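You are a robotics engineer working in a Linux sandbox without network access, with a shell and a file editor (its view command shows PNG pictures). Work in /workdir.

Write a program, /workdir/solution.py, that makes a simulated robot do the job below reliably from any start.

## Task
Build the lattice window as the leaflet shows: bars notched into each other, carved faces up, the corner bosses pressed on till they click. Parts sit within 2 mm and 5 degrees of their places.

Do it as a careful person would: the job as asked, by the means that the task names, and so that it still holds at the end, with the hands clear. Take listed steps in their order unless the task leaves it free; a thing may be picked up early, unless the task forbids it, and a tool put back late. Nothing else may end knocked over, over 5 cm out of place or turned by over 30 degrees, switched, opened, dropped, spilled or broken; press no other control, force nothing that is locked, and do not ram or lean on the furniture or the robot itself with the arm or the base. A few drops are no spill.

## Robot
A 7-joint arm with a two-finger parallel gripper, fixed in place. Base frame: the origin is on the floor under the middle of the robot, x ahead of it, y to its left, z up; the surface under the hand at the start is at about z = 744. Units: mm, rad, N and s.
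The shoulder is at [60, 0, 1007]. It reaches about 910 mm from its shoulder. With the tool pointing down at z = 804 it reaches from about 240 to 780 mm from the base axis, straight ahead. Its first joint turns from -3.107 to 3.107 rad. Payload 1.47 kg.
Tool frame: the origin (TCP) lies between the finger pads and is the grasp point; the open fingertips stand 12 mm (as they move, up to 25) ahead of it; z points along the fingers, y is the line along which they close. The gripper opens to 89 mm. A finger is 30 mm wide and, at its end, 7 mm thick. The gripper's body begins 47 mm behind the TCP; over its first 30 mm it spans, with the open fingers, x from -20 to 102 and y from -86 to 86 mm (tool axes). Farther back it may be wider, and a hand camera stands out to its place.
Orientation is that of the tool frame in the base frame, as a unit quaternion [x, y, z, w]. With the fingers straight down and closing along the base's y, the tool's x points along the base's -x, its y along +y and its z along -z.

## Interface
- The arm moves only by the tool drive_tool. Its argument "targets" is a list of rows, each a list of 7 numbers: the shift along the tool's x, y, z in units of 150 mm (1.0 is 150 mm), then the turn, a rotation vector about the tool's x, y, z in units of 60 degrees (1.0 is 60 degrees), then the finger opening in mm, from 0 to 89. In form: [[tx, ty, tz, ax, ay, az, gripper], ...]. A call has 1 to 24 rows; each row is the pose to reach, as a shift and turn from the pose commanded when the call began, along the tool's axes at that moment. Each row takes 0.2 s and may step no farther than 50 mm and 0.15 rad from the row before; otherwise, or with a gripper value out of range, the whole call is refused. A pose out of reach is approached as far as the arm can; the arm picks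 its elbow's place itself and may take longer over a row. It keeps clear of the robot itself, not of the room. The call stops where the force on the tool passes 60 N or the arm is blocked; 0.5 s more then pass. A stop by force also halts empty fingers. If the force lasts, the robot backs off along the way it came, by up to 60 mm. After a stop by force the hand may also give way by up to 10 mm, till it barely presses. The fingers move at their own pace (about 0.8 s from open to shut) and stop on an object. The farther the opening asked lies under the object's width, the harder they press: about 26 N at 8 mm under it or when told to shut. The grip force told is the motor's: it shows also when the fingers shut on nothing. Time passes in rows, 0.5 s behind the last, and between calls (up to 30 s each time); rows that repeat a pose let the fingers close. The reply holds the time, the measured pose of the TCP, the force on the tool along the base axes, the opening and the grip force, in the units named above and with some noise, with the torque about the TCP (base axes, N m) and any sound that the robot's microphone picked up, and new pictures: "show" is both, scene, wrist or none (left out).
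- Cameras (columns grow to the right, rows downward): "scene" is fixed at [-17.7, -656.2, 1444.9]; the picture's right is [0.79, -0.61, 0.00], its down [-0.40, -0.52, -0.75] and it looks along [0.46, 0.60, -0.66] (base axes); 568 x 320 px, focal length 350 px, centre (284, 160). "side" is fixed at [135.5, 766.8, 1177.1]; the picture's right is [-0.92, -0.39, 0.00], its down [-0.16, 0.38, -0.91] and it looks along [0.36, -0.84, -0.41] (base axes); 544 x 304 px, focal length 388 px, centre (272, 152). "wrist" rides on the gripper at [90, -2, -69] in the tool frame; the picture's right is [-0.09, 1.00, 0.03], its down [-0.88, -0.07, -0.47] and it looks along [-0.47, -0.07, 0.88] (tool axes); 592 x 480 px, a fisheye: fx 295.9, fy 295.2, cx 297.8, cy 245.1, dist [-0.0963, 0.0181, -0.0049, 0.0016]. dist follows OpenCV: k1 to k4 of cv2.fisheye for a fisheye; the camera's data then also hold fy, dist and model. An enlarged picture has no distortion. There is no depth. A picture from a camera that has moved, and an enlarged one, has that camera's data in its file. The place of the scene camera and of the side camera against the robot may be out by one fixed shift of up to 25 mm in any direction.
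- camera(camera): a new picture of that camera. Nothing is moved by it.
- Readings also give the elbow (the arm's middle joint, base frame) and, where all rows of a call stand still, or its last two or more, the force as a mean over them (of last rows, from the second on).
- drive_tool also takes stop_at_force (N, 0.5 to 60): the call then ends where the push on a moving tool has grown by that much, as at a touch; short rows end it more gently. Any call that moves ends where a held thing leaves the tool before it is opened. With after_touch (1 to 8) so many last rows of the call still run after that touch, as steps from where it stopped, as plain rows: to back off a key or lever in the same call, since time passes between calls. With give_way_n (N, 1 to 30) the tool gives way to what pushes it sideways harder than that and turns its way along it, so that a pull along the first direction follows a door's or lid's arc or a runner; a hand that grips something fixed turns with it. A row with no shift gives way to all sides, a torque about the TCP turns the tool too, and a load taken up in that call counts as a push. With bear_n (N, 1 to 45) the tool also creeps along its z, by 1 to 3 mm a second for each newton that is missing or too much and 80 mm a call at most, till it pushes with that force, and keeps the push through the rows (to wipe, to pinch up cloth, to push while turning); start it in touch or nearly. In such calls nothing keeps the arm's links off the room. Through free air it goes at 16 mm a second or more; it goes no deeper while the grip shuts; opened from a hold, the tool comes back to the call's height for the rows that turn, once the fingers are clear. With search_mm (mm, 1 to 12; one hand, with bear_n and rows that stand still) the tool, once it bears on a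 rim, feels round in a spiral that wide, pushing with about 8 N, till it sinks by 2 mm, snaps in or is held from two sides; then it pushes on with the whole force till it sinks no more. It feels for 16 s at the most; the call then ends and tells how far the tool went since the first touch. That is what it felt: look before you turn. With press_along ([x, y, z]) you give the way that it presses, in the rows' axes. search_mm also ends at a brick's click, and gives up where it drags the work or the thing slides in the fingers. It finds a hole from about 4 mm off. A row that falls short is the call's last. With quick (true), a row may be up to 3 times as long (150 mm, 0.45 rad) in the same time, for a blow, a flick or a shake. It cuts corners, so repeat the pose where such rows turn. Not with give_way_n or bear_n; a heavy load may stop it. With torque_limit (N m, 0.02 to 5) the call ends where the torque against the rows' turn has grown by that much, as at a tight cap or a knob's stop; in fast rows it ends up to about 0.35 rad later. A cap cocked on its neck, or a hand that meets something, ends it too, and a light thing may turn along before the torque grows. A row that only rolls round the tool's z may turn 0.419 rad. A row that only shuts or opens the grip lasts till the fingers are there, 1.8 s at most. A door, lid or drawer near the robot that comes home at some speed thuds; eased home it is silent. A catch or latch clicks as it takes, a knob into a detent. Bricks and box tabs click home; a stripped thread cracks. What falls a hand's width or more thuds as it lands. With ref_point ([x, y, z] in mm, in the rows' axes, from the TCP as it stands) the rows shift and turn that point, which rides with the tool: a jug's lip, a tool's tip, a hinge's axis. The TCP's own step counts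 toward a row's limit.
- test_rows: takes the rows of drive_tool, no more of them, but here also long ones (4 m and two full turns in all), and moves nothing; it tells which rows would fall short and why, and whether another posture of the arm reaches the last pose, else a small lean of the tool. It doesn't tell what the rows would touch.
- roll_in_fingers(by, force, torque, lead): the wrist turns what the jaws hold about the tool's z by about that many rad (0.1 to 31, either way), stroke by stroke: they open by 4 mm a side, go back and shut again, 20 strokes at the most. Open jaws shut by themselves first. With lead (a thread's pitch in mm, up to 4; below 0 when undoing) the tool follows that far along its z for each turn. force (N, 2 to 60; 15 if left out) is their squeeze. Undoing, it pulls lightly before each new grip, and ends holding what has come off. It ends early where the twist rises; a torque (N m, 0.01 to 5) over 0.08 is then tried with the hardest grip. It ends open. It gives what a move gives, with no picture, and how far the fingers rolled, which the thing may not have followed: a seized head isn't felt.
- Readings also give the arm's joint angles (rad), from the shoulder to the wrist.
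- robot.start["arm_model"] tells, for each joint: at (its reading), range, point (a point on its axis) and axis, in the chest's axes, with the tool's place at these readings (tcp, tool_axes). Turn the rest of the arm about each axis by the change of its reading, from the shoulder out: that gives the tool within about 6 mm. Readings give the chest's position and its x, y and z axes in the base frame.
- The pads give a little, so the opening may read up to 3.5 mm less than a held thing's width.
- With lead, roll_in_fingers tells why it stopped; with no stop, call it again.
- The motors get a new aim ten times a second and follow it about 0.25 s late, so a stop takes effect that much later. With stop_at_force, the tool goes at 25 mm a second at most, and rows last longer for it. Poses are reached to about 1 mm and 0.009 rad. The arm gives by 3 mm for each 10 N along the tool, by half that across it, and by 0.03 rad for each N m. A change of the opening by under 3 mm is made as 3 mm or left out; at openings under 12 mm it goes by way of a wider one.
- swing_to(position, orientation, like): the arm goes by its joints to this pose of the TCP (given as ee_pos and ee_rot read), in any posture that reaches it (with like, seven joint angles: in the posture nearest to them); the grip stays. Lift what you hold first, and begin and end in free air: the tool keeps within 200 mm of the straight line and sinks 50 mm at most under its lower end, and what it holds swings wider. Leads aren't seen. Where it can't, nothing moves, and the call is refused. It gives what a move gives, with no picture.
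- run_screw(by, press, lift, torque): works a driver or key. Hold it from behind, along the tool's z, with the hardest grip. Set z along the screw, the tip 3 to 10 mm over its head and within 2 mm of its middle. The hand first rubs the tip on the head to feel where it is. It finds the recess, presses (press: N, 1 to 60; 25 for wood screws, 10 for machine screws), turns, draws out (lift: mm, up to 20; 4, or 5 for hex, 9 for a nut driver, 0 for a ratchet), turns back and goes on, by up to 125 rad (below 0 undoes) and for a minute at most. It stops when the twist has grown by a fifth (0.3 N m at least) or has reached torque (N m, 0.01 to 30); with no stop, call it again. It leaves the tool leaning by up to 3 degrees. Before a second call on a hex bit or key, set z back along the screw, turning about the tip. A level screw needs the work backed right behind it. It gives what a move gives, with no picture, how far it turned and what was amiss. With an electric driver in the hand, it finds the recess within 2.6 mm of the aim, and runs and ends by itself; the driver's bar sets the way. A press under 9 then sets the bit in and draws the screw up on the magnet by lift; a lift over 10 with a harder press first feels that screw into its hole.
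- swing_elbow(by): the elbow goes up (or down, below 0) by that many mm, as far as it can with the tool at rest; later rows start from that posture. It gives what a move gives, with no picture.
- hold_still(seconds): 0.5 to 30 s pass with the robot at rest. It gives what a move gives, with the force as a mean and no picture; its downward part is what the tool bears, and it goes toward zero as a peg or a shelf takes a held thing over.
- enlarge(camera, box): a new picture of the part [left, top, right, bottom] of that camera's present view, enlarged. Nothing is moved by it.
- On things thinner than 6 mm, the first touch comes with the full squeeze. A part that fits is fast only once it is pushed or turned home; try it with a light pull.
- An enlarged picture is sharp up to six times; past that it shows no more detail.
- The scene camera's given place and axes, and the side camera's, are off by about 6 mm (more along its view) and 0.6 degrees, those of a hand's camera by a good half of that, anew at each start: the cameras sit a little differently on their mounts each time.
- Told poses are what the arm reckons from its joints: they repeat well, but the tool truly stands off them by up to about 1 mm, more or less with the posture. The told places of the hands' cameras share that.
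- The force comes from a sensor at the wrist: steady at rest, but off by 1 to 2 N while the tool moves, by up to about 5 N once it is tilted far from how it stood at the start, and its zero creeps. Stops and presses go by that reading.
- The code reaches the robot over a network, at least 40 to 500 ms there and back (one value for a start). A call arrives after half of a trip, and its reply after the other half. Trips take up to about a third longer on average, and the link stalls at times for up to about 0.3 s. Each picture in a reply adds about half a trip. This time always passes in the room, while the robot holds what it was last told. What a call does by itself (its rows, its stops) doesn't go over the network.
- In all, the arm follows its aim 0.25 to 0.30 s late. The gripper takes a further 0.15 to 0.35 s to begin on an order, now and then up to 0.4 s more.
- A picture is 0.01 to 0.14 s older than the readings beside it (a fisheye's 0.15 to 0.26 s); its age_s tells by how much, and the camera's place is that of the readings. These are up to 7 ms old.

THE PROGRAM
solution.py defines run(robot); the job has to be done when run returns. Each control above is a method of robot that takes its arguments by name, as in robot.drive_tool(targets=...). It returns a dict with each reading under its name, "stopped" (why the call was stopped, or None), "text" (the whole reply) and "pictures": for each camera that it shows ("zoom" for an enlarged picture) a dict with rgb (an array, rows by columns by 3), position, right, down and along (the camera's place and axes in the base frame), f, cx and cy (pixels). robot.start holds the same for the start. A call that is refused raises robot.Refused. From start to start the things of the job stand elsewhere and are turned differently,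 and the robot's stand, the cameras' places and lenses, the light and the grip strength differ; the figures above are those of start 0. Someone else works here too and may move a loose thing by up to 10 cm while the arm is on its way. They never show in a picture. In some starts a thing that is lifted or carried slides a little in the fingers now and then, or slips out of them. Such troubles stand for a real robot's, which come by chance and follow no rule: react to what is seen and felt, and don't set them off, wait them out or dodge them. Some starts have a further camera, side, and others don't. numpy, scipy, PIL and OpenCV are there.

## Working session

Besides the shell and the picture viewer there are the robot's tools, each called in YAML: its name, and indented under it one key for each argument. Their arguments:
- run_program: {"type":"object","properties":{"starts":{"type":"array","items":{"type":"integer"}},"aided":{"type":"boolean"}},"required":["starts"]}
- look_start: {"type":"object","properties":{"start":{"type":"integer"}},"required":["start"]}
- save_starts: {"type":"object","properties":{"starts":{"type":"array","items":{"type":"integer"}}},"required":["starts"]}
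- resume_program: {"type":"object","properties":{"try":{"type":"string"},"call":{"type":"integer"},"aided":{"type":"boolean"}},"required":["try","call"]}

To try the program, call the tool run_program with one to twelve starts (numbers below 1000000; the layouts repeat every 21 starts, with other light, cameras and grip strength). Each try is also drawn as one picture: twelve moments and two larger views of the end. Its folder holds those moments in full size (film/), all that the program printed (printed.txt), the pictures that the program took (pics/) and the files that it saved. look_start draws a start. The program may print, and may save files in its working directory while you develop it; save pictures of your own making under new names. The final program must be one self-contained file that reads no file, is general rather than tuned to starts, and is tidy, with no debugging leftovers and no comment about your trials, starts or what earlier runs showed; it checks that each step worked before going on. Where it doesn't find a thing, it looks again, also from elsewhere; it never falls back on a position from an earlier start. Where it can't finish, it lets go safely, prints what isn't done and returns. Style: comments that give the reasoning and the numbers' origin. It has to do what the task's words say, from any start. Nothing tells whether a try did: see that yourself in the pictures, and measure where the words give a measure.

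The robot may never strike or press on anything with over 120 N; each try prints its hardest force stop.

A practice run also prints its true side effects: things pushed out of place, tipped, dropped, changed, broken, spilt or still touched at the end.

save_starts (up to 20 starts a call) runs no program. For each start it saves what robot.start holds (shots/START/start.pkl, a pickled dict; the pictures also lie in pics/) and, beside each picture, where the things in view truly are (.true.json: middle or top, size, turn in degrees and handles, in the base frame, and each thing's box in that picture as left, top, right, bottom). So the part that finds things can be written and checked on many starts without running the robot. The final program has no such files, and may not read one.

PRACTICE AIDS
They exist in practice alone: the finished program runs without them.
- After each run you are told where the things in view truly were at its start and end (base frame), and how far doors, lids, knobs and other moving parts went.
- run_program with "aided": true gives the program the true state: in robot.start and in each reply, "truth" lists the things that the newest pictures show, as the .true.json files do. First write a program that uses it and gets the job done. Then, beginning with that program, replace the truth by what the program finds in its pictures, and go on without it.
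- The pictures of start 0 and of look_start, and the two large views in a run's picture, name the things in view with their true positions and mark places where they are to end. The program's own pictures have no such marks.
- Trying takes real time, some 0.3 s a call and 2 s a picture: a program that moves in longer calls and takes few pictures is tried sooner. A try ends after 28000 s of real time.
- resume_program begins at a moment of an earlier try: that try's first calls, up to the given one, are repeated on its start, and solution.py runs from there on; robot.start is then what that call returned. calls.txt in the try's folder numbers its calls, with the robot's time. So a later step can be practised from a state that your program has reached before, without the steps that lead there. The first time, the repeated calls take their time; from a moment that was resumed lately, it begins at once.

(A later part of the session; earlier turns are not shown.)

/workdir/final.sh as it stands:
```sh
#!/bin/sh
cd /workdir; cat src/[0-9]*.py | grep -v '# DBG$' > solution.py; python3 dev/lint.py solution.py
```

```bash
cd /workdir && cat src/70_build.py
```

```text
# ----------------------------------------------------------------------------
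# Building
# ----------------------------------------------------------------------------

MAX_MOVES = 20  # for one seat: fetching, turning over and fresh tries, all told
SEARCH = ([(440, bearing) for bearing in np.linspace(-1, 1, 5)]  # each look reaches 200 mm round
          + [(740, bearing) for bearing in np.linspace(-0.85, 0.85, 6)])
SEATED = 1.6  # mm; the task allows 2, and the pictures measure to some 0.4


@contextlib.contextmanager
def reported(step):
    """For a step after whose failure the work can still go on."""
    try:
        yield
    except Setback as setback:
        print(f"{step}: {setback}")


class Builder:
    """Takes the pieces to their seats one by one."""

    def __init__(self, robot):
        self.arm = Arm(robot)
        self.scene = Scene(self.arm)
        self.planner = Planner(self.scene)
        self.seats = leaflet_seats()
        self.width = 0.0  # of the load, between the pads
        self.last_seen = None  # where the piece being worked on was last known to be

    def open_seats(self):
        return [seat for seat in self.seats if seat.piece is None]

    def build(self):
        scene = self.scene
        scene.find_frame()
        scene.touch_bench()
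        scene.survey()
        print("missing", scene.missing(), len(scene.loose))  # DBG
        while self.open_seats():
            self.fill([seat for seat in self.open_seats()
                       if seat.kind == self.open_seats()[0].kind])

    def fill(self, seats):
        """Fills one of these seats, which all belong to the same step of the leaflet."""
        self.planner.whim = 0.0
        for _ in range(MAX_MOVES):
            piece = self.choose(seats[0].kind)
            seat = min(seats, key=lambda seat: seat.miss(piece, self.scene.frame))
            try:
                self.advance(piece, seat)
            except Setback as setback:
                print(f"{piece.kind}: {setback}")
                piece.setbacks += 1
                self.planner.whim += 0.1
                with reported("looking afresh"):
                    self.recover(seat)
            if seat.piece:
                return
        raise Setback(f"a {seats[0].kind} wouldn't go in")

    def choose(self, kind):
        """The next piece: one that lies on top of something, else a near one.

        A far one comes last, as the hand has to lean over the others to get at it.
        """
        scene = self.scene

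        def effort(piece):
            return (np.linalg.norm(piece.middle - scene.frame.middle) - 30 * piece.middle[2]
                    + 2 * max(self.arm.radius(piece.middle), EASY_REACH) + 100 * piece.setbacks)

        places = list(self.arm.from_polar([(*spot, 0, 0, 0, 0) for spot in SEARCH])[:, :3, 3])
        if self.last_seen is not None:
            places.sort(key=lambda place: np.linalg.norm((place - self.last_seen)[:2]))
        for twist, place in itertools.product((0.1, -1.5), places):
            pieces = [piece for piece in scene.loose if piece.kind == kind]
            if pieces:
                return min(pieces, key=effort)
            scene.search(place, twist)
        raise Setback(f"no {kind} is to be found on the bench")

    def advance(self, piece, seat):
        """Takes the piece once: to its seat if it can go there, else to a better lie."""
        scene, planner = self.scene, self.planner
        self.last_seen = piece.middle
        scene.unwind()
        if seat.miss(piece, scene.frame)[0] < SEATED and self.finish(piece, seat):
            return
        grasp, rest = planner.for_seat(piece, seat), None
        if grasp is None:
            piece, grasp, rest = self.make_way(piece)
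        print("PICK", piece.kind, piece.middle, "att", attitude(piece.shape, piece.pose), "seat" if rest is None else "bench", grasp.text, "t", self.arm.reply["t"])  # DBG
        self.pick(piece, grasp)
        if rest is not None:
            self.put_down(rest)
        elif not self.finish(self.insert(seat), seat):
            raise Setback("it doesn't sit in its place")

    def make_way(self, piece):
        """What to take, how, and how to lay it down, for a piece that can't go straight in.

        If it can't be taken at all, a neighbour is laid aside, or else it is pushed.
        """
        planner = self.planner
        for chosen in [piece] + [other for other in self.scene.loose
                                 if other is not piece and other.gap(piece.skin).min() < 20]:
            grasp, rest = planner.for_bench(chosen)
            if grasp:
                return chosen, grasp, rest
        self.shove(*planner.for_raking(piece) or planner.for_shoving(piece))
        raise Setback("it lay hemmed in or too far off, and a push was needed")

    def recover(self, seat):
        """Frees the hand, then looks afresh at the frame and round where the trouble was."""
        scene, arm = self.scene, self.arm
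        if self.still_holds():
            up = (arm.pose @ scene.load.pose)[2, :3]
            facing = max(SQUARE_TURNS, key=lambda facing: facing[2, :3] @ up)
            with reported("setting it down"):
                self.put_down(scene.load.shape.resting(facing), wary=True)
        self.let_go()
        scene.refind_frame()
        for twist in (0.9, -1.3, 2.2):
            scene.search(self.last_seen, twist)
            if seat.kind not in scene.missing():
                break

    def still_holds(self):
        """Checks the load by the opening, since fingers that lose it shut farther."""
        if self.scene.load:
            self.arm.rest()
            self.last_seen = carry(self.arm.pose, self.scene.load.middle)
            if self.arm.opening < self.width - 5:
                self.scene.load = None
        return self.scene.load is not None

    def let_go(self):
        """Lowers any load straight down until it rests, opens the fingers and lifts them clear."""
        arm = self.arm
        with contextlib.suppress(Setback):
            if self.still_holds():
                arm.feel(at_height(arm.aim, self.scene.bench_z + 15), 3, pace=3)
        self.scene.load = None
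        arm.set_grip(max(arm.grip, arm.opening + RELEASE_GAP))
        arm.drive(arm.line(arm.aim, arm.aim @ shift(z=-50), 20))

    def shove(self, thing, tool, way):
        """Pushes a thing over the bench with shut fingertips."""
        arm, scene = self.arm, self.scene
        arm.set_grip(0)
        scene.go(shift(z=40) @ tool)
        if not arm.feel(tool, 3, pace=4):
            arm.feel(shift(*way) @ tool, 10, pace=4)
            pose = shift(*(arm.pose - tool)[:2, 3]) @ thing.pose
            if thing is scene.frame:
                scene.move_frame(pose)
            thing.pose = pose
        print("  drag", thing.kind, way, offset(tool, arm.pose), arm.force)  # DBG
        arm.move(shift(*-way / 10) @ arm.aim)
        arm.move(shift(z=40) @ arm.aim)

    def pick(self, piece, grasp):
        arm, scene = self.arm, self.scene
        arm.grip = grasp.opening
        planned, tool = piece.middle, piece.pose @ grasp.stance
        # It is looked at as a whole, and again at the last moment: someone may move it.
        for pose in (scene.vantage(planned, tool, 150 + 0.5 * piece.shape.size[0]),
                     tool @ shift(z=-35)):
            scene.go(pose)
            if not scene.confirm(piece) or np.linalg.norm(piece.middle - planned) > 6:
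                raise Setback("it is no longer where it lay")
        tool = piece.pose @ grasp.stance
        arm.move(tool @ shift(z=-25))
        print("  above", arm.force, offset(tool, arm.pose) * MM, arm.opening, arm.joints)  # DBG
        arm.feel(tool, 5, pace=4)
        print("  down", arm.force, offset(tool, arm.pose) * MM, arm.reply["stopped"])  # DBG
        if offset(arm.pose, tool)[2] > 2 or arm.is_off(tool):
            raise Setback("the fingers didn't get down round it")
        if grasp.dip:
            arm.feel(shift(z=-2 * grasp.dip) @ tool, 3, pace=1)
            print("  dip", arm.pose[2, 3] - tool[2, 3], arm.spare_reach(tool), arm.joints)  # DBG
        arm.set_grip(grasp.width - 10)  # the firmest grip comes at 8 mm under the width
        print("  grip", arm.opening, round(grasp.width, 1), arm.force, offset(tool, arm.pose) * MM)  # DBG
        if not -3.6 < arm.opening - grasp.width < 2 + 15 * grasp.askew:
            arm.set_grip(grasp.opening)
            raise Setback(f"the fingers didn't close on its width of {grasp.width:.0f} mm")
        # The pads bring the piece to their middle and square it up, though not always fully.
        held, guesses = inverse(arm.pose) @ piece.pose, []
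        squaring = np.cross(held[:3, :3] @ grasp.facing[1, :3], (0, -1, 0))
        squaring = unit(squaring) * np.arcsin(np.linalg.norm(squaring))
        for share in np.linspace(1, 0, 1 + int(grasp.askew / 0.07)):
            piece.pose = turn_about((0, 0, tip_reach(grasp.width) - 4), share * squaring) @ held
            guesses.append(shift(y=-share * piece.middle[1]) @ piece.pose)
        scene.loose.remove(piece)
        scene.load, self.width = Piece(piece.kind, piece.shape, guesses[0]), grasp.width
        try:
            self.check_load(guesses[1:])
        except Setback:
            if scene.load:  # it is left lying, since its ends might reach anywhere
                self.release(RELEASE_GAP)
            raise

    def check_load(self, other_guesses=()):
        """Measures how the load sits in the fingers. Returns how far (mm) it has slid."""
        if not self.still_holds():
            raise Setback("it has slipped out of the fingers")
        arm, load = self.arm, self.scene.load
        shape, before = load.shape, load.corners
        shown = np.vstack([load.skin[load.skin[:, 0] > -30], (0, 0, 25)])
        view = arm.view(carry(arm.pose, around(shown, 12)))
        pose, score = best_of(held_fit(shape, held, view) for held in (load.pose, *other_guesses))
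        print("  load", offset(load.pose, inverse(view.tool) @ pose) * MM, round(score, 2))  # DBG
        record("load", score, [view], [Piece(load.kind, shape, pose)], [], view.tool @ load.pose)  # DBG
        if score < STILL_THERE:
            raise Setback("it doesn't sit in the fingers as it should")
        load.pose = inverse(view.tool) @ pose
        return np.linalg.norm(load.corners - before, axis=1).max()

    def release(self, gap):
        """Opens the fingers and draws them off. Returns the piece, loose again."""
        arm, scene = self.arm, self.scene
        piece, scene.load = scene.load, None
        piece.pose = arm.pose @ piece.pose
        scene.loose.append(piece)
        self.last_seen = piece.middle
        arm.set_grip(self.width + gap)
        arm.move(arm.aim @ shift(z=-35), pace=10)
        return piece

    def put_down(self, rest, wary=False):
        arm, scene = self.arm, self.scene
        arm.move(shift(z=25) @ arm.aim)
        seat = next(seat for seat in self.open_seats() if seat.kind == scene.load.kind)
        pose = self.planner.free_spot(rest, seat)
        scene.go(shift(z=50 if wary else 22) @ pose @ inverse(scene.load.pose), wary)
        self.check_load()
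        tool = pose @ inverse(scene.load.pose)
        arm.move(shift(z=14) @ tool)
        if not arm.feel(shift(z=-8) @ tool, 3):
            raise Setback("the bench isn't to be felt under it")
        print("  put", pose[:3, 3], offset(tool, arm.pose) * MM, arm.joints)  # DBG
        piece = self.release(16)
        piece.pose = piece.laid_flat(scene.bench_z)

    def insert(self, seat):
        """Brings the load into its seat and lets go. Returns the piece."""
        arm, scene, load = self.arm, self.scene, self.scene.load
        depth = seat.depth * load.shape.scale

        def goal():
            pose = self.planner.seating(seat, load.pose, self.width - 2, slack=3)[1]
            if pose is None or load.pose[2, 2] > -np.cos(0.12):
                raise Setback("as it sits in the fingers, the hand has no room at the seat")
            return pose @ inverse(load.pose)

        scene.go(shift(z=depth + 12) @ goal())
        for _ in range(3):
            # One camera can't tell just where a small piece has slid to: it is taken anew.
            if self.check_load() > 2 and not load.shape.is_long:
                raise Setback("it has slid in the fingers")
            view = arm.view(carry(arm.pose, [(-15, -80, 40), (-15, 80, 40), (120, 0, 40)]))
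            scene.track_frame(view)
            tool = goal()
            ends = carry(load.pose, [(side * load.shape.size[0] / 2, 0, 0) for side in (-1, 1)])
            arm.home_in(shift(z=depth + 2) @ tool, ends, 0.3)
            if self.lower(seat, tool[2, 3]) < depth - 3:
                return self.release(RELEASE_GAP)
            arm.move(at_height(arm.aim, tool[2, 3] + depth + 12), pace=5)
        raise Setback("it catches on the way into its seat")

    def lower(self, seat, floor):
        """Feels down to the tool height `floor`. Returns how far over its seat the load stays."""
        arm, scene, load = self.arm, self.scene, self.scene.load
        clicks, enough = arm.clicks, seat.drop * load.shape.scale + 3
        # The widest rub is the seat's play and the aim's error together.
        for force, radius in ((3, 0.7), (5, 1.2), (6, 1.7), (8, 0)):
            arm.feel(at_height(arm.aim, floor - 2), force)
            over = arm.pose[2, 3] - floor
            print("   left", round(over, 1), arm.force)  # DBG
            if over < enough or not radius:
                self.check_load()  # an end that is caught makes it swing in the fingers
                over = seat.miss(Piece(load.kind, load.shape, arm.pose @ load.pose), scene.frame)[1]
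                print("   over", round(over, 1))  # DBG
            if over < enough or arm.clicks > clicks or not radius:
                return over
            arm.rub(at_height(arm.aim, arm.pose[2, 3] - 1.2), radius)  # that much give is 4 N

    def finish(self, piece, seat):
        """Checks a piece that lies in its seat and presses it home. Returns whether it sits."""
        arm, scene = self.arm, self.scene
        beside, over = self.inspect(piece, seat)
        if piece.kind == BOSS and beside < 2 * SEATED and over < seat.depth:
            # Every boss clicks once, be it while it is put on or under this press.
            clicks = 1 + sum(other.kind == BOSS for other in scene.built)
            over = self.press(piece, seat, 0,
                              lambda push: push > (12 if arm.clicks >= clicks else 52))
            if arm.clicks < clicks:
                return False
            piece.pose, beside = seat.poses(scene.frame)[0], 0  # it clicks only on its pin
        for _ in range(2):
            if piece.kind != BOSS and beside < SEATED <= over < seat.depth - 2:
                slope = piece.pose[2, 0] * (piece.pose[:3, 0] @ seat.poses(scene.frame)[0][:3, 0])
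                self.press(piece, seat, np.clip(20 * slope, -0.37, 0.37), lambda push: push > 8)
                beside, over = self.inspect(piece, seat)
        if max(beside, over) < SEATED:
            scene.loose.remove(piece)
            scene.built.append(piece)
            seat.piece = piece
        return seat.piece is piece

    def over_seat(self, piece, seat, along=0.0):
        """The tool pose with shut fingertips on the seated piece, `along` lengths off centre."""
        length, _, height = piece.shape.size
        held = inverse(shift(z=height + tip_reach(0)) @ FINGERS_DOWN)
        pose = self.planner.seating(seat, held, 0, slack=20)[1]
        if pose is None:
            raise Setback("the hand can't get over the seat")
        aside = along * length * seat.poses(self.scene.frame)[0][:3, 0]
        return shift(*aside) @ pose @ inverse(held)

    def inspect(self, piece, seat):
        """Measures from two sides how far the piece is beside and over its seat."""
        arm, scene, shape = self.arm, self.scene, piece.shape
        tool, views = self.over_seat(piece, seat), []
        for back, up in ((5, 45), (75, 75)):
            scene.go(tool @ shift(-back, 0, -up))
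            views.append(arm.view(around(piece.middle, 70 + shape.size[0] / 4)))
            seen = scene.frame.pose
            scene.track_frame(views[-1])
        views[0].align(seen, scene.frame.pose)
        piece.pose = min(seat.poses(scene.frame),
                         key=lambda pose: np.linalg.norm(offset(pose, piece.pose)[3:]))
        first = piece.pose  # DBG
        slope = (0.12, 0.008) if shape.is_long else None
        steps = steps_grid((3, 1), (3, 1), (10, 0.8), None, slope, None) + (0, 0, 8.8, 0, 0, 0)
        freedom = (2, 2, 3, 0.01, 0.03 if shape.is_long else 0.01, 0.02)
        blockers = scene.blockers(piece)
        piece.pose, piece.score = best_of(
            [fit(shape, piece.pose, views, freedom, 1.5, blockers),
             best_fit(shape, piece.pose, views, steps, 0.9, freedom, blockers)])
        print("  inspect", np.array(seat.miss(piece, scene.frame)), offset(seat.poses(scene.frame)[0], piece.pose)[:3], round(piece.score, 2))  # DBG
        record("inspect", piece.score, views, [piece], blockers, first)  # DBG
        if piece.score < STILL_THERE:
            scene.loose.remove(piece)
            raise Setback("it isn't to be seen at its seat")
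        return seat.miss(piece, scene.frame)

    def press(self, piece, seat, along, enough):
        """Presses on the piece with shut fingers, harder and harder until `enough`(N) holds.

        Returns how far over its place it was then felt to be.
        """
        arm, scene = self.arm, self.scene
        top = self.over_seat(piece, seat, along)
        scene.go(shift(z=30) @ top)
        arm.set_grip(0)
        idle = arm.force
        arm.move(shift(z=seat.depth + 3) @ top)
        arm.feel(shift(z=-4) @ top, 3)
        touch, spot = arm.aim, arm.pose[:2, 3]
        print("   touch", round(arm.pose[2, 3] - top[2, 3], 2))  # DBG
        for _ in range(30):
            push = arm.force - idle
            if enough(push[2]) or arm.pose[2, 3] < top[2, 3] - 5:
                break
            # The arm bends sideways under the load, which would drag the frame along.
            aside = 0.7 * (spot - arm.pose[:2, 3]) + 0.12 * push[:2]
            arm.drive([shift(*aside, -1.6) @ arm.aim])
        if piece.kind != BOSS:  # a shoulder that rests on its neighbour's edge has to slip past it
            arm.rub(arm.aim, 1.5)
        print("   pressed", round(arm.pose[2, 3] - top[2, 3], 2), arm.force - idle, arm.pose[:2, 3] - spot)  # DBG
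        over = arm.pose[2, 3] - top[2, 3]
        arm.drive(arm.line(arm.aim, touch, 5) + arm.line(touch, shift(z=30) @ top, 10))
        return over


def run(robot):
    """Builds the window; however that ends, the hand is left open and clear."""
    builder = Builder(robot)
    try:
        builder.build()
    except (Setback, robot.Refused) as trouble:
        print(f"Stopped: {trouble}")
    with contextlib.suppress(Setback, robot.Refused):
        builder.let_go()
    left = collections.Counter(seat.kind for seat in builder.open_seats())
    if left:
        print("Not in place:", ", ".join(f"{count} x {kind}" for kind, count in left.items()))
    else:
        print("The lattice window is built.")
```

```bash
cd /workdir && ./final.sh | grep -v shadows; python3 -m py_compile solution.py; rm -rf __pycache__; md5sum solution.py; wc solution.py; grep -n "DBG\|record(\|print(" solution.py; sed -n 1,20p solution.py
```

```text
2403 lines
b82e47024c697de7b2b5e3b97905556a  solution.py
  2402  14804 119618 solution.py
2045:        print(f"{step}: {setback}")
2080:                print(f"{piece.kind}: {setback}")
2395:        print(f"Stopped: {trouble}")
2400:        print("Not in place:", ", ".join(f"{count} x {kind}" for kind, count in left.items()))
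2402:        print("The lattice window is built.")
"""Builds the lattice window from its kit, in the leaflet's order.

The seats have only about 0.5 mm of play, while the cameras' given places are
several millimetres out. So everything is measured with the wrist camera, by
fitting the parts' edges to enlarged pictures:

1. The frame is found and looked at from all round. That gives its place, the
   kit's scale and the camera's true mount; a touch gives the bench's height.
2. The bench is surveyed for the loose pieces and for what the arm must avoid.
3. Each piece is looked at again, gripped, measured in the fingers, lined up
   with the frame and lowered by feel. A piece that lies far off, hemmed in or
   on the wrong face is first laid down better.
4. Each seated piece is measured, and each boss pressed till it clicks. After a
   slip or a miss, the piece is looked for and taken anew.

Units are mm, rad and N.
"""

import collections
import contextlib
```

```bash
cd /workdir && grep -v '# DBG$' src/60_scene.py
```

```text
# ----------------------------------------------------------------------------
# Looking over the bench, and getting about on it
# ----------------------------------------------------------------------------

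SURVEY_HEIGHT = 350  # of the TCP over the bench: above the leaflet and the ornaments
SURVEY = ([(440, bearing) for bearing in (-1.0, -0.5, 0.0, 0.5, 1.0)]
          + [(650, bearing) for bearing in (0.85, 0.43, 0.0, -0.43, -0.85)])  # radius, bearing
# The kinds that a wide picture can't tell apart.
LOOKALIKES = {DARK: (DARK, PALE), PALE: (DARK, PALE), SIDE: (SIDE, CROSS), CROSS: (SIDE, CROSS),
              CREST: (CREST,), BOSS: (BOSS,)}


class Scene:
    """What is known of the frame, the pieces and the room round them."""

    def __init__(self, arm):
        self.arm = arm
        self.shapes = kit_shapes()
        self.bench_z = ROUGH_BENCH_Z
        self.frame = self.surroundings = None
        self.loose, self.built = [], []
        self.load = None  # the piece in the fingers, with its pose in the tool frame

    def others(self, piece=None):
        return [other for other in (self.frame, *self.built, *self.loose) if other is not piece]

    def blockers(self, piece):
        """What is near enough to the piece to hide some of it."""
        near = [(other.shape, other.pose) for other in self.others(piece)
                if other.gap(piece.skin).min() < 40]
        return near + ([(self.load.shape, self.arm.pose @ self.load.pose)] if self.load else [])

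    def missing(self, score=0.0):
        """The kinds of which not all pieces are known, or not known that well."""
        kinds = [piece.kind for piece in self.built + self.loose if piece.score >= score]
        return [kind for kind, count in KIT.items() if kinds.count(kind) < count]

    # -- getting about

    def fits(self, tool, opening, things):
        """Whether the hand is clear of the bench and of these things."""
        hand = Piece("hand", hand_shape(round(opening), True), tool)
        skin = np.vstack([hand.corners, hand.skin])
        for thing in things:
            near = skin[np.linalg.norm(skin - thing.middle, axis=1) < thing.shape.size.max() + 30]
            if len(near) and min(thing.gap(near).min(), hand.gap(thing.skin).min()) < 0:
                return False
        return skin[:, 2].min() > self.bench_z

    def risk(self, rows):
        """What speaks against passing through each of these polar poses, in rows of detour."""
        arm, load, tools = self.arm, self.load, self.arm.from_polar(rows)
        risk = 10 * self.surroundings.crowding(tools, max(arm.opening, arm.grip), load)
        risk += np.maximum(5 - arm.spare_reach(tools), 0) + 10 * arm.cramp(tools, rows[:, 3]) ** 2
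        if load:
            # Nothing is carried where it couldn't be fetched back: off the bench, or,
            # for a boss, over the lattice, whose meshes are as wide as it is.
            middles = carry_each(tools, [load.middle])[:, 0]
            risk += np.clip(50 - self.surroundings.from_edge(middles), 0, 60) / 6
            if load.kind == BOSS:
                over = np.abs(carry(inverse(self.frame.pose), middles)[:, :2]).max(1)
                risk += np.clip(130 - over / self.frame.shape.scale, 0, 60) / 8
        return risk

    def route(self, goal, pace):
        """A short and safe way to the goal, found by bending the direct one ever more finely."""
        best = direct = np.linspace(self.arm.polar_aim(), self.arm.polar(goal), 5)
        spread = np.outer((0, 1, 1, 1, 0), (90, 0.2, 0 if self.load else 50, 0.7, 0.05, 0.05))
        random, shares = np.random.default_rng(0), np.linspace(0.05, 0.95, 10)[:, None]
        for size in np.geomspace(1, 0.1, 16):
            bends = sum(random.normal(size=(120, count, 6)) * (random.random((120, count, 6)) < 0.3)
                        for count in (1, 5))
            tries = np.concatenate([[best], best + size * spread * bends])
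            rows = tries[:, :-1, None] + shares * np.diff(tries, axis=1)[:, :, None]
            risk = self.risk(rows.reshape(-1, 6)).reshape(rows.shape[:3]).mean(2)
            if risk[0].max() < 0.05 and best is direct:
                break
            swerve = (np.abs(tries - direct) / (spread + 1e-6)).sum((1, 2))
            best = tries[np.argmin((leg_rows(tries, pace) * (1 + risk)).sum(1) + swerve / 4)]
        return self.arm.arc(best, pace)

    def go(self, goal, wary=False):
        """Goes round what is tall and over what is flat; a load goes low and slowly."""
        arm, ground = self.arm, Ground(self.others(), self.bench_z)
        pace, margin = (25, 50 if wary else 10) if self.load else (40, 25)
        way = [arm.aim] + self.route(goal, pace)
        body = np.vstack([hand_shape(round(arm.opening), True).skin,
                          *([self.load.skin] if self.load else [])])
        z = ndimage.maximum_filter1d(
            [tool[2, 3] + max(margin - ground.headroom(carry(tool, body)), 0) for tool in way], 3)
        z = np.minimum(np.maximum.accumulate(z), np.maximum.accumulate(z[::-1])[::-1])  # no dips
        rows = np.arange(len(z))
        z = (z - 15 * np.abs(rows - rows[:, None])).max(1)  # 15 mm a row at the steepest
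        way = [at_height(tool, height) for tool, height in zip(way, z)]
        arm.drive(arm.line(arm.aim, way[0], pace) + way[1:] + arm.line(way[-1], goal, pace))
        arm.raise_elbow()
        if arm.miss(goal) > 20:
            raise Setback("the arm can't get there")

    def unwind(self):
        """Takes an arm whose joints have flipped over into free air, and straightens it."""
        arm = self.arm
        if arm.is_wound(1.6):
            free = arm.polar(arm.aim)
            free[0], free[2] = SURVEY[0][0], self.bench_z + SURVEY_HEIGHT
            with contextlib.suppress(Setback):
                self.go(arm.from_polar([free])[0])
            arm.straighten()

    def vantage(self, point, like, distance):
        """A tool pose, turned like the given one, from which the camera sees the point."""
        arm, ground = self.arm, Ground(self.others(), self.bench_z)
        # 0.25 rad off the tool's z is midway between the fingertips and the picture's top.
        spot = arm.mount[:3, 3] + distance * np.array([-np.sin(0.25), 0, np.cos(0.25)])
        tool = shift(*point - carry(like, spot)) @ like
        headroom = ground.headroom(carry(tool, hand_shape(FULL_OPEN, True).skin))
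        tool = shift(z=max(30 - headroom, 0)) @ tool
        # What is far off, or next to something tall, is looked at aslant.
        leans = steps_grid((1, 0.05), (1, 0.05))
        tools = np.array([turn_about(point, lean) @ tool for lean in leans])
        cost = (np.linalg.norm(leans, axis=1) + np.maximum(15 - arm.spare_reach(tools), 0)
                + 2 * arm.cramp(tools, arm.polar(tools)[:, 3]) ** 2
                + 3 * self.surroundings.crowding(tools, arm.grip)
                + np.maximum(min(tool[2, 3], self.bench_z + 120) - tools[:, 2, 3], 0) / 20)
        return tools[cost.argmin()]

    def look_down_on(self, point, twist, distance):
        like = hand_pose(0, 0, 0, self.arm.bearing(point) + twist)
        self.unwind()
        goal = self.vantage(point, like, distance)
        try:
            self.go(goal)
        except Setback:  # an arm that has jammed comes free only by its joints
            self.arm.swing(goal)

    # -- the frame

    def overview(self, radius, bearing):
        """A wide picture from high up, the hand leant so that the camera looks down."""
        arm, height = self.arm, self.bench_z + SURVEY_HEIGHT
        lean = np.interp(radius, (400, 650), (0.1, 0.4))
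        arm.fly(arm.from_polar([(radius, bearing, height, 0,
                                 lean * np.sin(bearing), -lean * np.cos(bearing))])[0], height)
        arm.straighten()
        return arm.view(carry(arm.pose @ arm.mount, [(-66, -85, 100), (66, 47, 100)]))

    def find_frame(self):
        """Finds the frame and calibrates the wrist camera on it."""
        shape = self.shapes[FRAME]
        for radius, bearing in sorted(SURVEY, key=lambda spot: (spot[0], abs(spot[1]))):
            view, matches = self.overview(radius, bearing), []
            for scale in np.arange(0.86, 1.15, 0.033):  # steps of 3 mm at the frame's rim
                shape.scale = scale
                matches.append((*match_frame(shape, view, self.bench_z), scale))
            _, guesses, shape.scale = max(matches, key=lambda match: match[0])
            pose, score = best_of(rough_frame_fit(shape, guess, view) for guess in guesses)
            if score > LIKELY and self.calibrate_on(pose):
                return
        raise Setback("the frame is nowhere to be seen")

    def calibrate_on(self, pose):
        """Views from all round tell the camera's offset, near and far ones the kit's scale."""
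        arm, shape, views = self.arm, self.shapes[FRAME], []
        middle = carry(pose, (0, 0, FRAME_TOP))
        for twist, pitch, distance in ((0, 0.4, 420), (1.3, 0.4, 270), (2.5, 0, 350),
                                       (1.5, -0.3, 330), (0, -0.1, 280), (-1.3, 0.4, 400),
                                       (-2.5, 0, 270), (-1.5, -0.3, 330)):
            tool = hand_pose(0, 0, 0, arm.bearing(middle) + twist) @ turn(y=pitch)
            arm.fly(shift(*middle - carry(tool @ arm.mount, (0, 0, distance))) @ tool,
                    self.bench_z + 100)
            view = arm.view(around(middle, 170))
            seen, score = rough_frame_fit(shape, pose, view)
            if score > STILL_THERE:
                view.align(seen, pose)
                views.append(view)
        if len(views) < 6:
            return False
        pose, arm.mount = calibrate(shape, pose, views, arm.mount)
        for other in self.shapes.values():
            other.scale = shape.scale
        self.frame, self.bench_z = Piece(FRAME, shape, pose), pose[2, 3]
        return True

    def touch_bench(self):
        """Sets the camera's heights by a touch of the bench inside the frame."""
        arm, opening = self.arm, 20
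        x, y = self.frame.pose[:2, 3]
        down = hand_pose(x, y, self.bench_z + tip_reach(opening), arm.bearing((x, y)) - np.pi / 2)
        arm.grip = opening
        arm.fly(shift(z=50) @ down, self.bench_z + 100)
        arm.feel(shift(z=8) @ down, 5, pace=5)
        touched = arm.feel(shift(z=-5) @ down, 3, pace=1)
        arm.rest()
        error = arm.pose[2, 3] - down[2, 3]
        arm.move(shift(z=80) @ down)
        if not touched or error > 6:
            raise Setback("the bench isn't at the height that the pictures gave")
        arm.mount = shift(z=-error) @ arm.mount
        self.frame.pose = shift(z=error) @ self.frame.pose
        self.bench_z += error

    def move_frame(self, pose):
        for piece in self.built:
            piece.pose = pose @ inverse(self.frame.pose) @ piece.pose
        self.frame.pose = pose

    def fit_frame(self, guess, view):
        frame = self.frame
        blockers = [(piece.shape, guess @ inverse(frame.pose) @ piece.pose) for piece in self.built]
        blockers += [(self.load.shape, self.arm.pose @ self.load.pose)] if self.load else []
        level = shift(*guess[:2, 3], self.bench_z) @ turn(z=yaw_of(guess))
        freedom = (3, 3, 0.2, 0.0003, 0.0003, 0.02)
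        pose, score = fit(frame.shape, level, [view], freedom, 1.5, blockers)
        if score < 0.7:
            pose, score = best_of([(pose, score),
                                   level_fit(frame.shape, level, [view], 6, blockers, freedom)])
        return pose, score

    def track_frame(self, view):
        """Follows the frame, which lies loose and shifts a little."""
        pose, score = self.fit_frame(self.frame.pose, view)
        if score < STILL_THERE:
            raise Setback("the frame is no longer where it lay")
        self.move_frame(pose)

    def refind_frame(self):
        for twist in (0, 1.2, -1.2):
            self.look_down_on(self.frame.middle, twist, 420)
            view = self.arm.view(around(self.frame.middle, 260))
            guesses = self.frame.pose, *match_frame(self.frame.shape, view, self.bench_z)[1]
            pose, score = best_of(self.fit_frame(guess, view) for guess in guesses)
            if score > STILL_THERE:
                self.move_frame(pose)
                return
        raise Setback("the frame is nowhere to be seen")

    # -- the loose pieces

    def survey(self):
        """Looks over the whole bench for the pieces and for what stands in the way."""
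        self.arm.grip = FULL_OPEN
        spots = carry(self.frame.pose, plan_points((-500, -100), (500, 230), 15, 0).reshape(-1, 3))
        views, masks = [], []
        for radius, bearing in SURVEY:
            views.append(self.overview(radius, bearing))
            masks.append(bench_mask(views[-1], self.bench_z, spots[:, :2]))
            self.spot_upright(views[-1], masks[-1])
        self.surroundings = Surroundings(views, masks, self.others(),
                                         find_leaflet(self.frame, views), self.bench_z)

    def adopt(self, piece):
        """Takes in a find, unless its room is taken by anything but a poorer fit of itself."""
        rivals = [other for other in self.others()
                  if piece.overlaps(other) or other.overlaps(piece)]
        if piece.score > LIKELY and all(
                other in self.loose and other.kind == piece.kind
                and other.score < min(piece.score - 0.1, CONVINCING) for other in rivals):
            self.loose = [other for other in self.loose if other not in rivals] + [piece]
        if sum(other.kind == piece.kind for other in self.others()) > KIT[piece.kind]:
            self.loose.remove(min((other for other in self.loose if other.kind == piece.kind),
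                                  key=lambda other: other.score))

    def spot_upright(self, view, mask):
        """Picks out likely pieces in a wide picture and checks each in an enlarged one."""
        cell, middle = 1.7, view.rays(np.array(view.rgb.shape[:2]) / 2)
        middle = view.eye + middle * (self.bench_z - view.eye[2]) / middle[2]
        points = plan_points(middle - 290, middle + 290, cell, self.bench_z + 13)
        field, likely = plan_field(view, points, cell), []
        rub_out(field, points, cell, view, [(thing.shape, thing.pose) for thing in self.others()])
        for kind in self.missing(CONVINCING):
            shape = self.shapes[kind]
            for match, x, y, yaw in plan_matches(field, points, cell, shape, np.eye(4),
                                                 PERIOD[kind], 2 * KIT[kind] + 3):
                likely.append(Piece(kind, shape, shift(x, y, self.bench_z) @ turn(z=yaw), match))
        for guess in sorted(likely, key=lambda piece: -piece.score * piece.shape.size[0] ** 0.3):
            if (guess.score < 0.36 or any(guess.overlaps(other) for other in self.others())
                    or view.shown(guess.skin) < 0.7
                    or sample(mask, view.project(around(guess.skin, 30))[None]).mean() < 0.1
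                    or unit(view.eye - guess.middle)[2] < 0.8):
                continue
            close = self.arm.view(around(guess.corners, 15 + guess.shape.size[0] / 8))
            if close.shown(guess.skin) < 0.95:
                continue
            reach, blockers = 11 if guess.shape.is_long else 4, self.blockers(guess)
            fits = [Piece(kind, self.shapes[kind],
                          *level_fit(self.shapes[kind], guess.pose, [close], reach, blockers))
                    for kind in LOOKALIKES[guess.kind]]
            # A pale bar bears out much of a dark one's plainer outline, but not the other way.
            piece = max(fits, key=lambda piece: piece.score - 0.1 * (piece.kind == DARK))
            if guess.score + piece.score > 2 * LIKELY:
                self.adopt(piece)

    def confirm(self, piece):
        """Measures a loose piece afresh, or forgets it if it is no longer there."""
        view = self.arm.view(around(piece.corners, 12 + piece.shape.size[0] / 10))
        pose, score = level_fit(piece.shape, piece.pose, [view], 4, self.blockers(piece))
        moved = np.linalg.norm(offset(piece.pose, pose)[:3]) >= 6
        if score > (CONVINCING if moved else STILL_THERE):
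            piece.pose, piece.score = pose, score
        else:
            self.loose.remove(piece)
        return piece in self.loose

    def search(self, place, twist):
        """Looks round a place for the missing pieces, which may lie on any face or on others."""
        arm, place = self.arm, np.r_[place[:2], self.bench_z]
        arm.grip = FULL_OPEN
        self.look_down_on(place, twist, 390)
        arm.straighten()
        view = arm.view(around(place, 200))
        for piece in list(self.loose):
            if np.linalg.norm(piece.middle - place) < 200 and view.shown(piece.skin) > 0.9:
                self.confirm(piece)
        guesses = self.rough_guesses(view, place)
        if not guesses:
            return
        # A second look from another side tells heights, and which face is up.
        self.look_down_on(guesses[0][0].middle, twist - np.copysign(2.0, twist), 230)
        fits = []
        for guess, first in guesses:
            second = arm.view(around(guess.corners, 15))
            pose, _ = free_fit(guess.shape, guess.pose, [second, first], first.eye,
                               self.blockers(guess))
            piece = self.settle(Piece(guess.kind, guess.shape, pose), [second, first])
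            if self.is_borne(piece):
                fits.append(piece)
        # The plainer face is borne out by the other one too. So in a near tie the carving
        # wins, or the hole under a boss.
        fits.sort(key=lambda piece: piece.pose[2, 2] * (0.1 if piece.kind == BOSS else -0.03)
                  - piece.score)
        for piece in fits:
            if piece.kind in self.missing():
                self.adopt(piece)

    def is_borne(self, piece):
        """Whether a fitted piece rests on something, neither afloat nor sunk into it."""
        lowest = piece.corners[:, 2].min() - self.bench_z
        clear = min(lowest, *(other.gap(piece.skin).min() for other in self.others()))
        touch = min(clear, *(piece.gap(other.skin).min() for other in self.others()))
        return clear > -3 and touch < 2.5 and (lowest < 2.5 or piece.score > CONVINCING)

    def settle(self, piece, views):
        """Scores a freely fitted piece, and lays it flat on the bench if that fits as well."""
        shape, blockers = piece.shape, self.blockers(piece)

        def score(pose):
            return np.mean([agreement(shape, pose, [view], blockers) for view in views])

        piece.score = score(piece.pose)
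        flat = piece.laid_flat(self.bench_z)
        if np.abs(carry(flat, shape.corners) - piece.corners).max() < (6 if shape.is_long else 3):
            flat, _ = level_fit(shape, flat, views, 2, blockers)
            if score(flat) > piece.score - 0.1:
                piece.pose, piece.score = flat, max(score(flat), piece.score)
        return piece

    def rough_guesses(self, view, place):
        """The best few poses for the missing pieces, each with an enlarged picture."""
        cell, likely = 1.5, []
        known = [(thing.shape, thing.pose) for thing in self.others()]
        for top in (13, 27, 41):  # on the bench, on another piece, on the frame
            points = plan_points(place - 220, place + 220, cell, self.bench_z + top)
            field = plan_field(view, points, cell)
            rub_out(field, points, cell, view, known)
            for kind, roll in itertools.product(self.missing(), (0, np.pi / 2, np.pi)):
                shape = self.shapes[kind]
                rest = shape.resting(turn(x=roll))
                z = self.bench_z + max(top - carry(rest, shape.corners)[:, 2].max(), 0)
                period = 2 * np.pi if roll == np.pi / 2 else PERIOD[kind]
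                likely += [Piece(kind, shape, shift(x, y, z) @ turn(z=yaw) @ rest, match) for
                           match, x, y, yaw in plan_matches(field, points, cell, shape, rest,
                                                            period, 3)]
        likely = [piece for piece in likely
                  if self.surroundings.from_edge(piece.corners).max() > -60]
        guesses, closes = [], []
        for kind in self.missing():
            for guess in sorted((piece for piece in likely if piece.kind == kind),
                                key=lambda piece: -piece.score)[:14]:
                close = next((close for other, close in closes if other == kind
                              and close.holds(close.project(guess.corners), 10).all()), None)
                if close is None:
                    close = self.arm.view(around(guess.corners, 15 + guess.shape.size[0] / 8))
                    closes.append((kind, close))
                piece = Piece(kind, guess.shape, *free_fit(guess.shape, guess.pose, [close],
                                                           close.eye, self.blockers(guess)))
                if piece.score > 0.35 and not any(map(piece.overlaps, self.others())):
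                    guesses.append((piece, close))
        return sorted(guesses, key=lambda guess: -guess[0].score)[:8]
```

run_program:
  starts: [77,78,79,80,81,82,83,84,92,93,94,97]

```text
start 77: the simulator could not run this start; take another

start 78: the simulator could not run this start; take another

start 79: the simulator could not run this start; take another

start 80: the simulator could not run this start; take another

start 81: the simulator could not run this start; take another

start 82: the simulator could not run this start; take another

start 83: the simulator could not run this start; take another

start 84: the simulator could not run this start; take another

start 92: the simulator could not run this start; take another

start 93: the simulator could not run this start; take another

start 94: the simulator could not run this start; take another

start 97: the simulator could not run this start; take another
```

```bash
cd /workdir; df -h . /tmp | cat; free -m; ls runs | tail -5; du -sh runs; ps aux --sort=-%mem | head -8
```

```text
Filesystem      Size  Used Avail Use% Mounted on
/dev/vda        252G   20G   62G  25% /
/dev/vda        252G   20G   62G  25% /
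               total        used        free      shared  buff/cache   available
Mem:            3983         332        3692          13         164        3650
Swap:              0           0           0
038_start51
038_start72
038_start9
039_start76
039_start9
18G	runs
USER       PID %CPU %MEM    VSZ   RSS TTY      STAT START   TIME COMMAND
root         1  0.4  0.3  66996 14752 ?        S<Ll Jan05   6:51 /process_api --firecracker-init --addr 0.0.0.0:2024 --max-ws-buffer-size 32768 --block-local-connections --log-vsock-port 5002 --control-vsock-port 5001 --listen-vsock-port 2024 --tcp-readiness-only --auth-required
agent      449  0.0  0.1   6820  5900 ?        Ss   Jan05   0:00 bash /dev/fd/3
agent    13742  0.0  0.1   7112  4216 ?        R    05:28   0:00 ps aux --sort=-%mem
agent    13732  0.0  0.0   6820  4048 ?        S    05:28   0:00 bash /dev/fd/3
agent    13733  0.0  0.0   6560  3560 ?        S    05:28   0:00 bash /dev/fd/3
agent    13743  0.0  0.0   7696  3180 ?        S    05:28   0:00 head -8
```

run_program:
  starts: [85]

```text
start 85: the program ran to its end; ended at 1317 s after 875 calls; force stops 0; side effects: none; picture: runs/041_start85/film.png
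truly, at the start (base frame, mm): dark lattice bar middle [448.0, 237.0, 751.0], turned -97.0 degrees; pale lattice bar middle [483.0, 196.0, 751.0], turned -108.0 degrees; dark lattice bar middle [554.0, 226.0, 751.0], turned -103.0 degrees; pale lattice bar middle [585.0, 200.0, 751.0], turned -105.0 degrees; dark lattice bar middle [633.0, 195.0, 751.0], turned -100.0 degrees; pale lattice bar middle [333.0, -354.0, 751.0], turned 79.0 degrees; dark lattice bar middle [807.0, 154.0, 751.0], turned -107.0 degrees; pale lattice bar middle [486.0, -377.0, 751.0], turned -92.0 degrees; side moulding middle [303.0, -312.0, 749.0], turned -100.0 degrees; cross moulding middle [675.0, 191.0, 749.0], turned 83.0 degrees; side moulding middle [696.0, 1.0, 749.0], turned -107.0 degrees; cross moulding middle [396.0, -404.0, 749.0], turned -101.0 degrees; peacock crest middle [584.0, -496.0, 750.0], turned 1.0 degrees; corner boss middle [703.0, -421.0, 750.0], turned 152.0 degrees; corner boss middle [440.0, -286.0, 750.0], turned 132.0 degrees; corner boss middle [592.0, -324.0, 750.0], turned -123.0 degrees
truly, at the end (base frame, mm): dark lattice bar middle [457.0, -68.0, 758.0], turned -100.0 degrees; pale lattice bar middle [511.0, -29.0, 758.0], turned 170.0 degrees; dark lattice bar middle [488.0, -72.0, 758.0], turned 81.0 degrees; pale lattice bar middle [506.0, -60.0, 758.0], turned 171.0 degrees; dark lattice bar middle [550.0, -83.0, 758.0], turned -99.0 degrees; pale lattice bar middle [501.0, -91.0, 758.0], turned 170.0 degrees; dark lattice bar middle [519.0, -78.0, 758.0], turned 81.0 degrees; pale lattice bar middle [495.0, -121.0, 758.0], turned -10.0 degrees; side moulding middle [489.0, -160.0, 772.0], turned -9.0 degrees; cross moulding middle [588.0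, -89.0, 772.0], turned -100.0 degrees; side moulding middle [518.0, 10.0, 772.0], turned 170.0 degrees; cross moulding middle [419.0, -62.0, 772.0], turned 80.0 degrees; peacock crest middle [630.0, -97.0, 773.0], turned -100.0 degrees; corner boss middle [433.0, 23.0, 786.0], turned 84.0 degrees; corner boss middle [404.0, -146.0, 786.0], turned -117.0 degrees; corner boss middle [602.0, -5.0, 786.0], turned -163.0 degrees
crest: it doesn't sit in the fingers as it should
setting it down: it doesn't sit in the fingers as it should
The lattice window is built.
```

View /workdir/runs/041_start85/film.png

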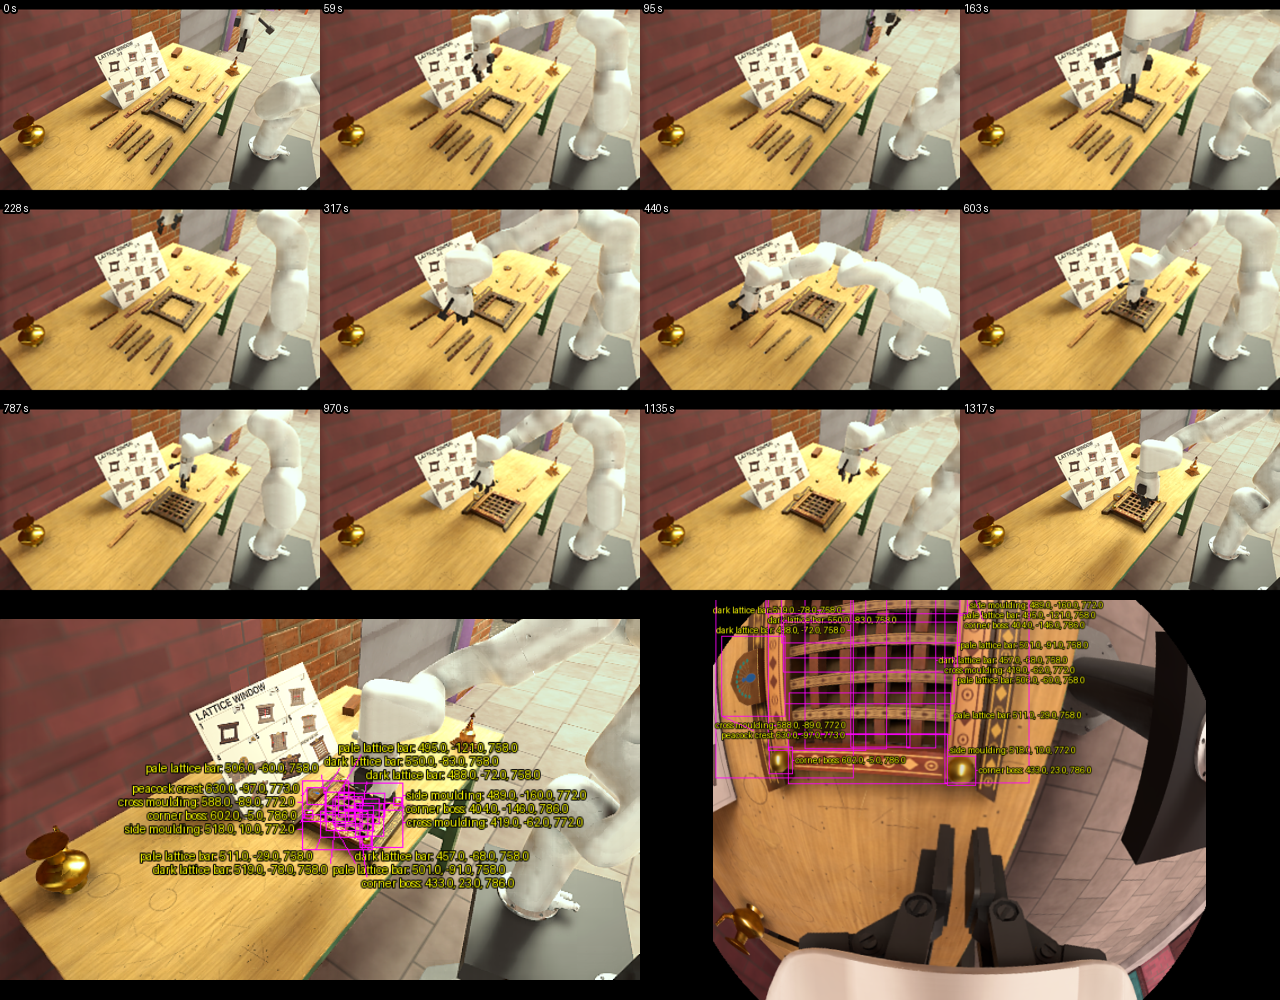

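```bash
cd /workdir; cp solution.py dev/final_041.txt; cat dev/q.sh; cat dev/ends.py; ls runs/041_start85 ; ls runs/041_start85/pics | wc -l
```

```text
#!/bin/sh
for d in /workdir/runs/$1_start*; do echo "== $(basename $d) SHORT $(grep -c SHORT $d/printed.txt)"; grep -n "^[A-Za-z ]*: \|att [12]\|  drag\|^The\|^swing" $d/printed.txt | sed 's/ roll 0.00 spare 12//; s/  */ /g; s/ cost.*//' | cut -c1-90 | awk -F: '{k=$0; sub(/^[0-9]*:/,"",k); if(k==p){n++}else{if(n)print "   (+" n ")"; n=0; print}; p=k}' | head -${2:-30}; done
# montage of first/last film frames: ends.py RUN [first]
import sys,glob,cv2,numpy as np
ims=[]
for d in sorted(glob.glob(f'/workdir/runs/{sys.argv[1]}_start*')):
    f=sorted(glob.glob(d+'/film/*.png')); im=cv2.imread(f[-1]); im=cv2.resize(im,(440,int(440*im.shape[0]/im.shape[1])),interpolation=cv2.INTER_AREA)
    cv2.putText(im,d.split('start')[1],(5,im.shape[0]-8),0,.7,(0,255,255),2); ims.append(im)
h=max(i.shape[0] for i in ims); ims=[cv2.copyMakeBorder(i,0,h-i.shape[0],0,0,0) for i in ims]
ims+=[0*ims[0]]*(-len(ims)%4)
cv2.imwrite('/tmp/m.png',np.vstack([np.hstack(ims[k:k+4]) for k in range(0,len(ims),4)]))
calls.txt
film
film.png
pics
printed.txt
solution.py
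508
```

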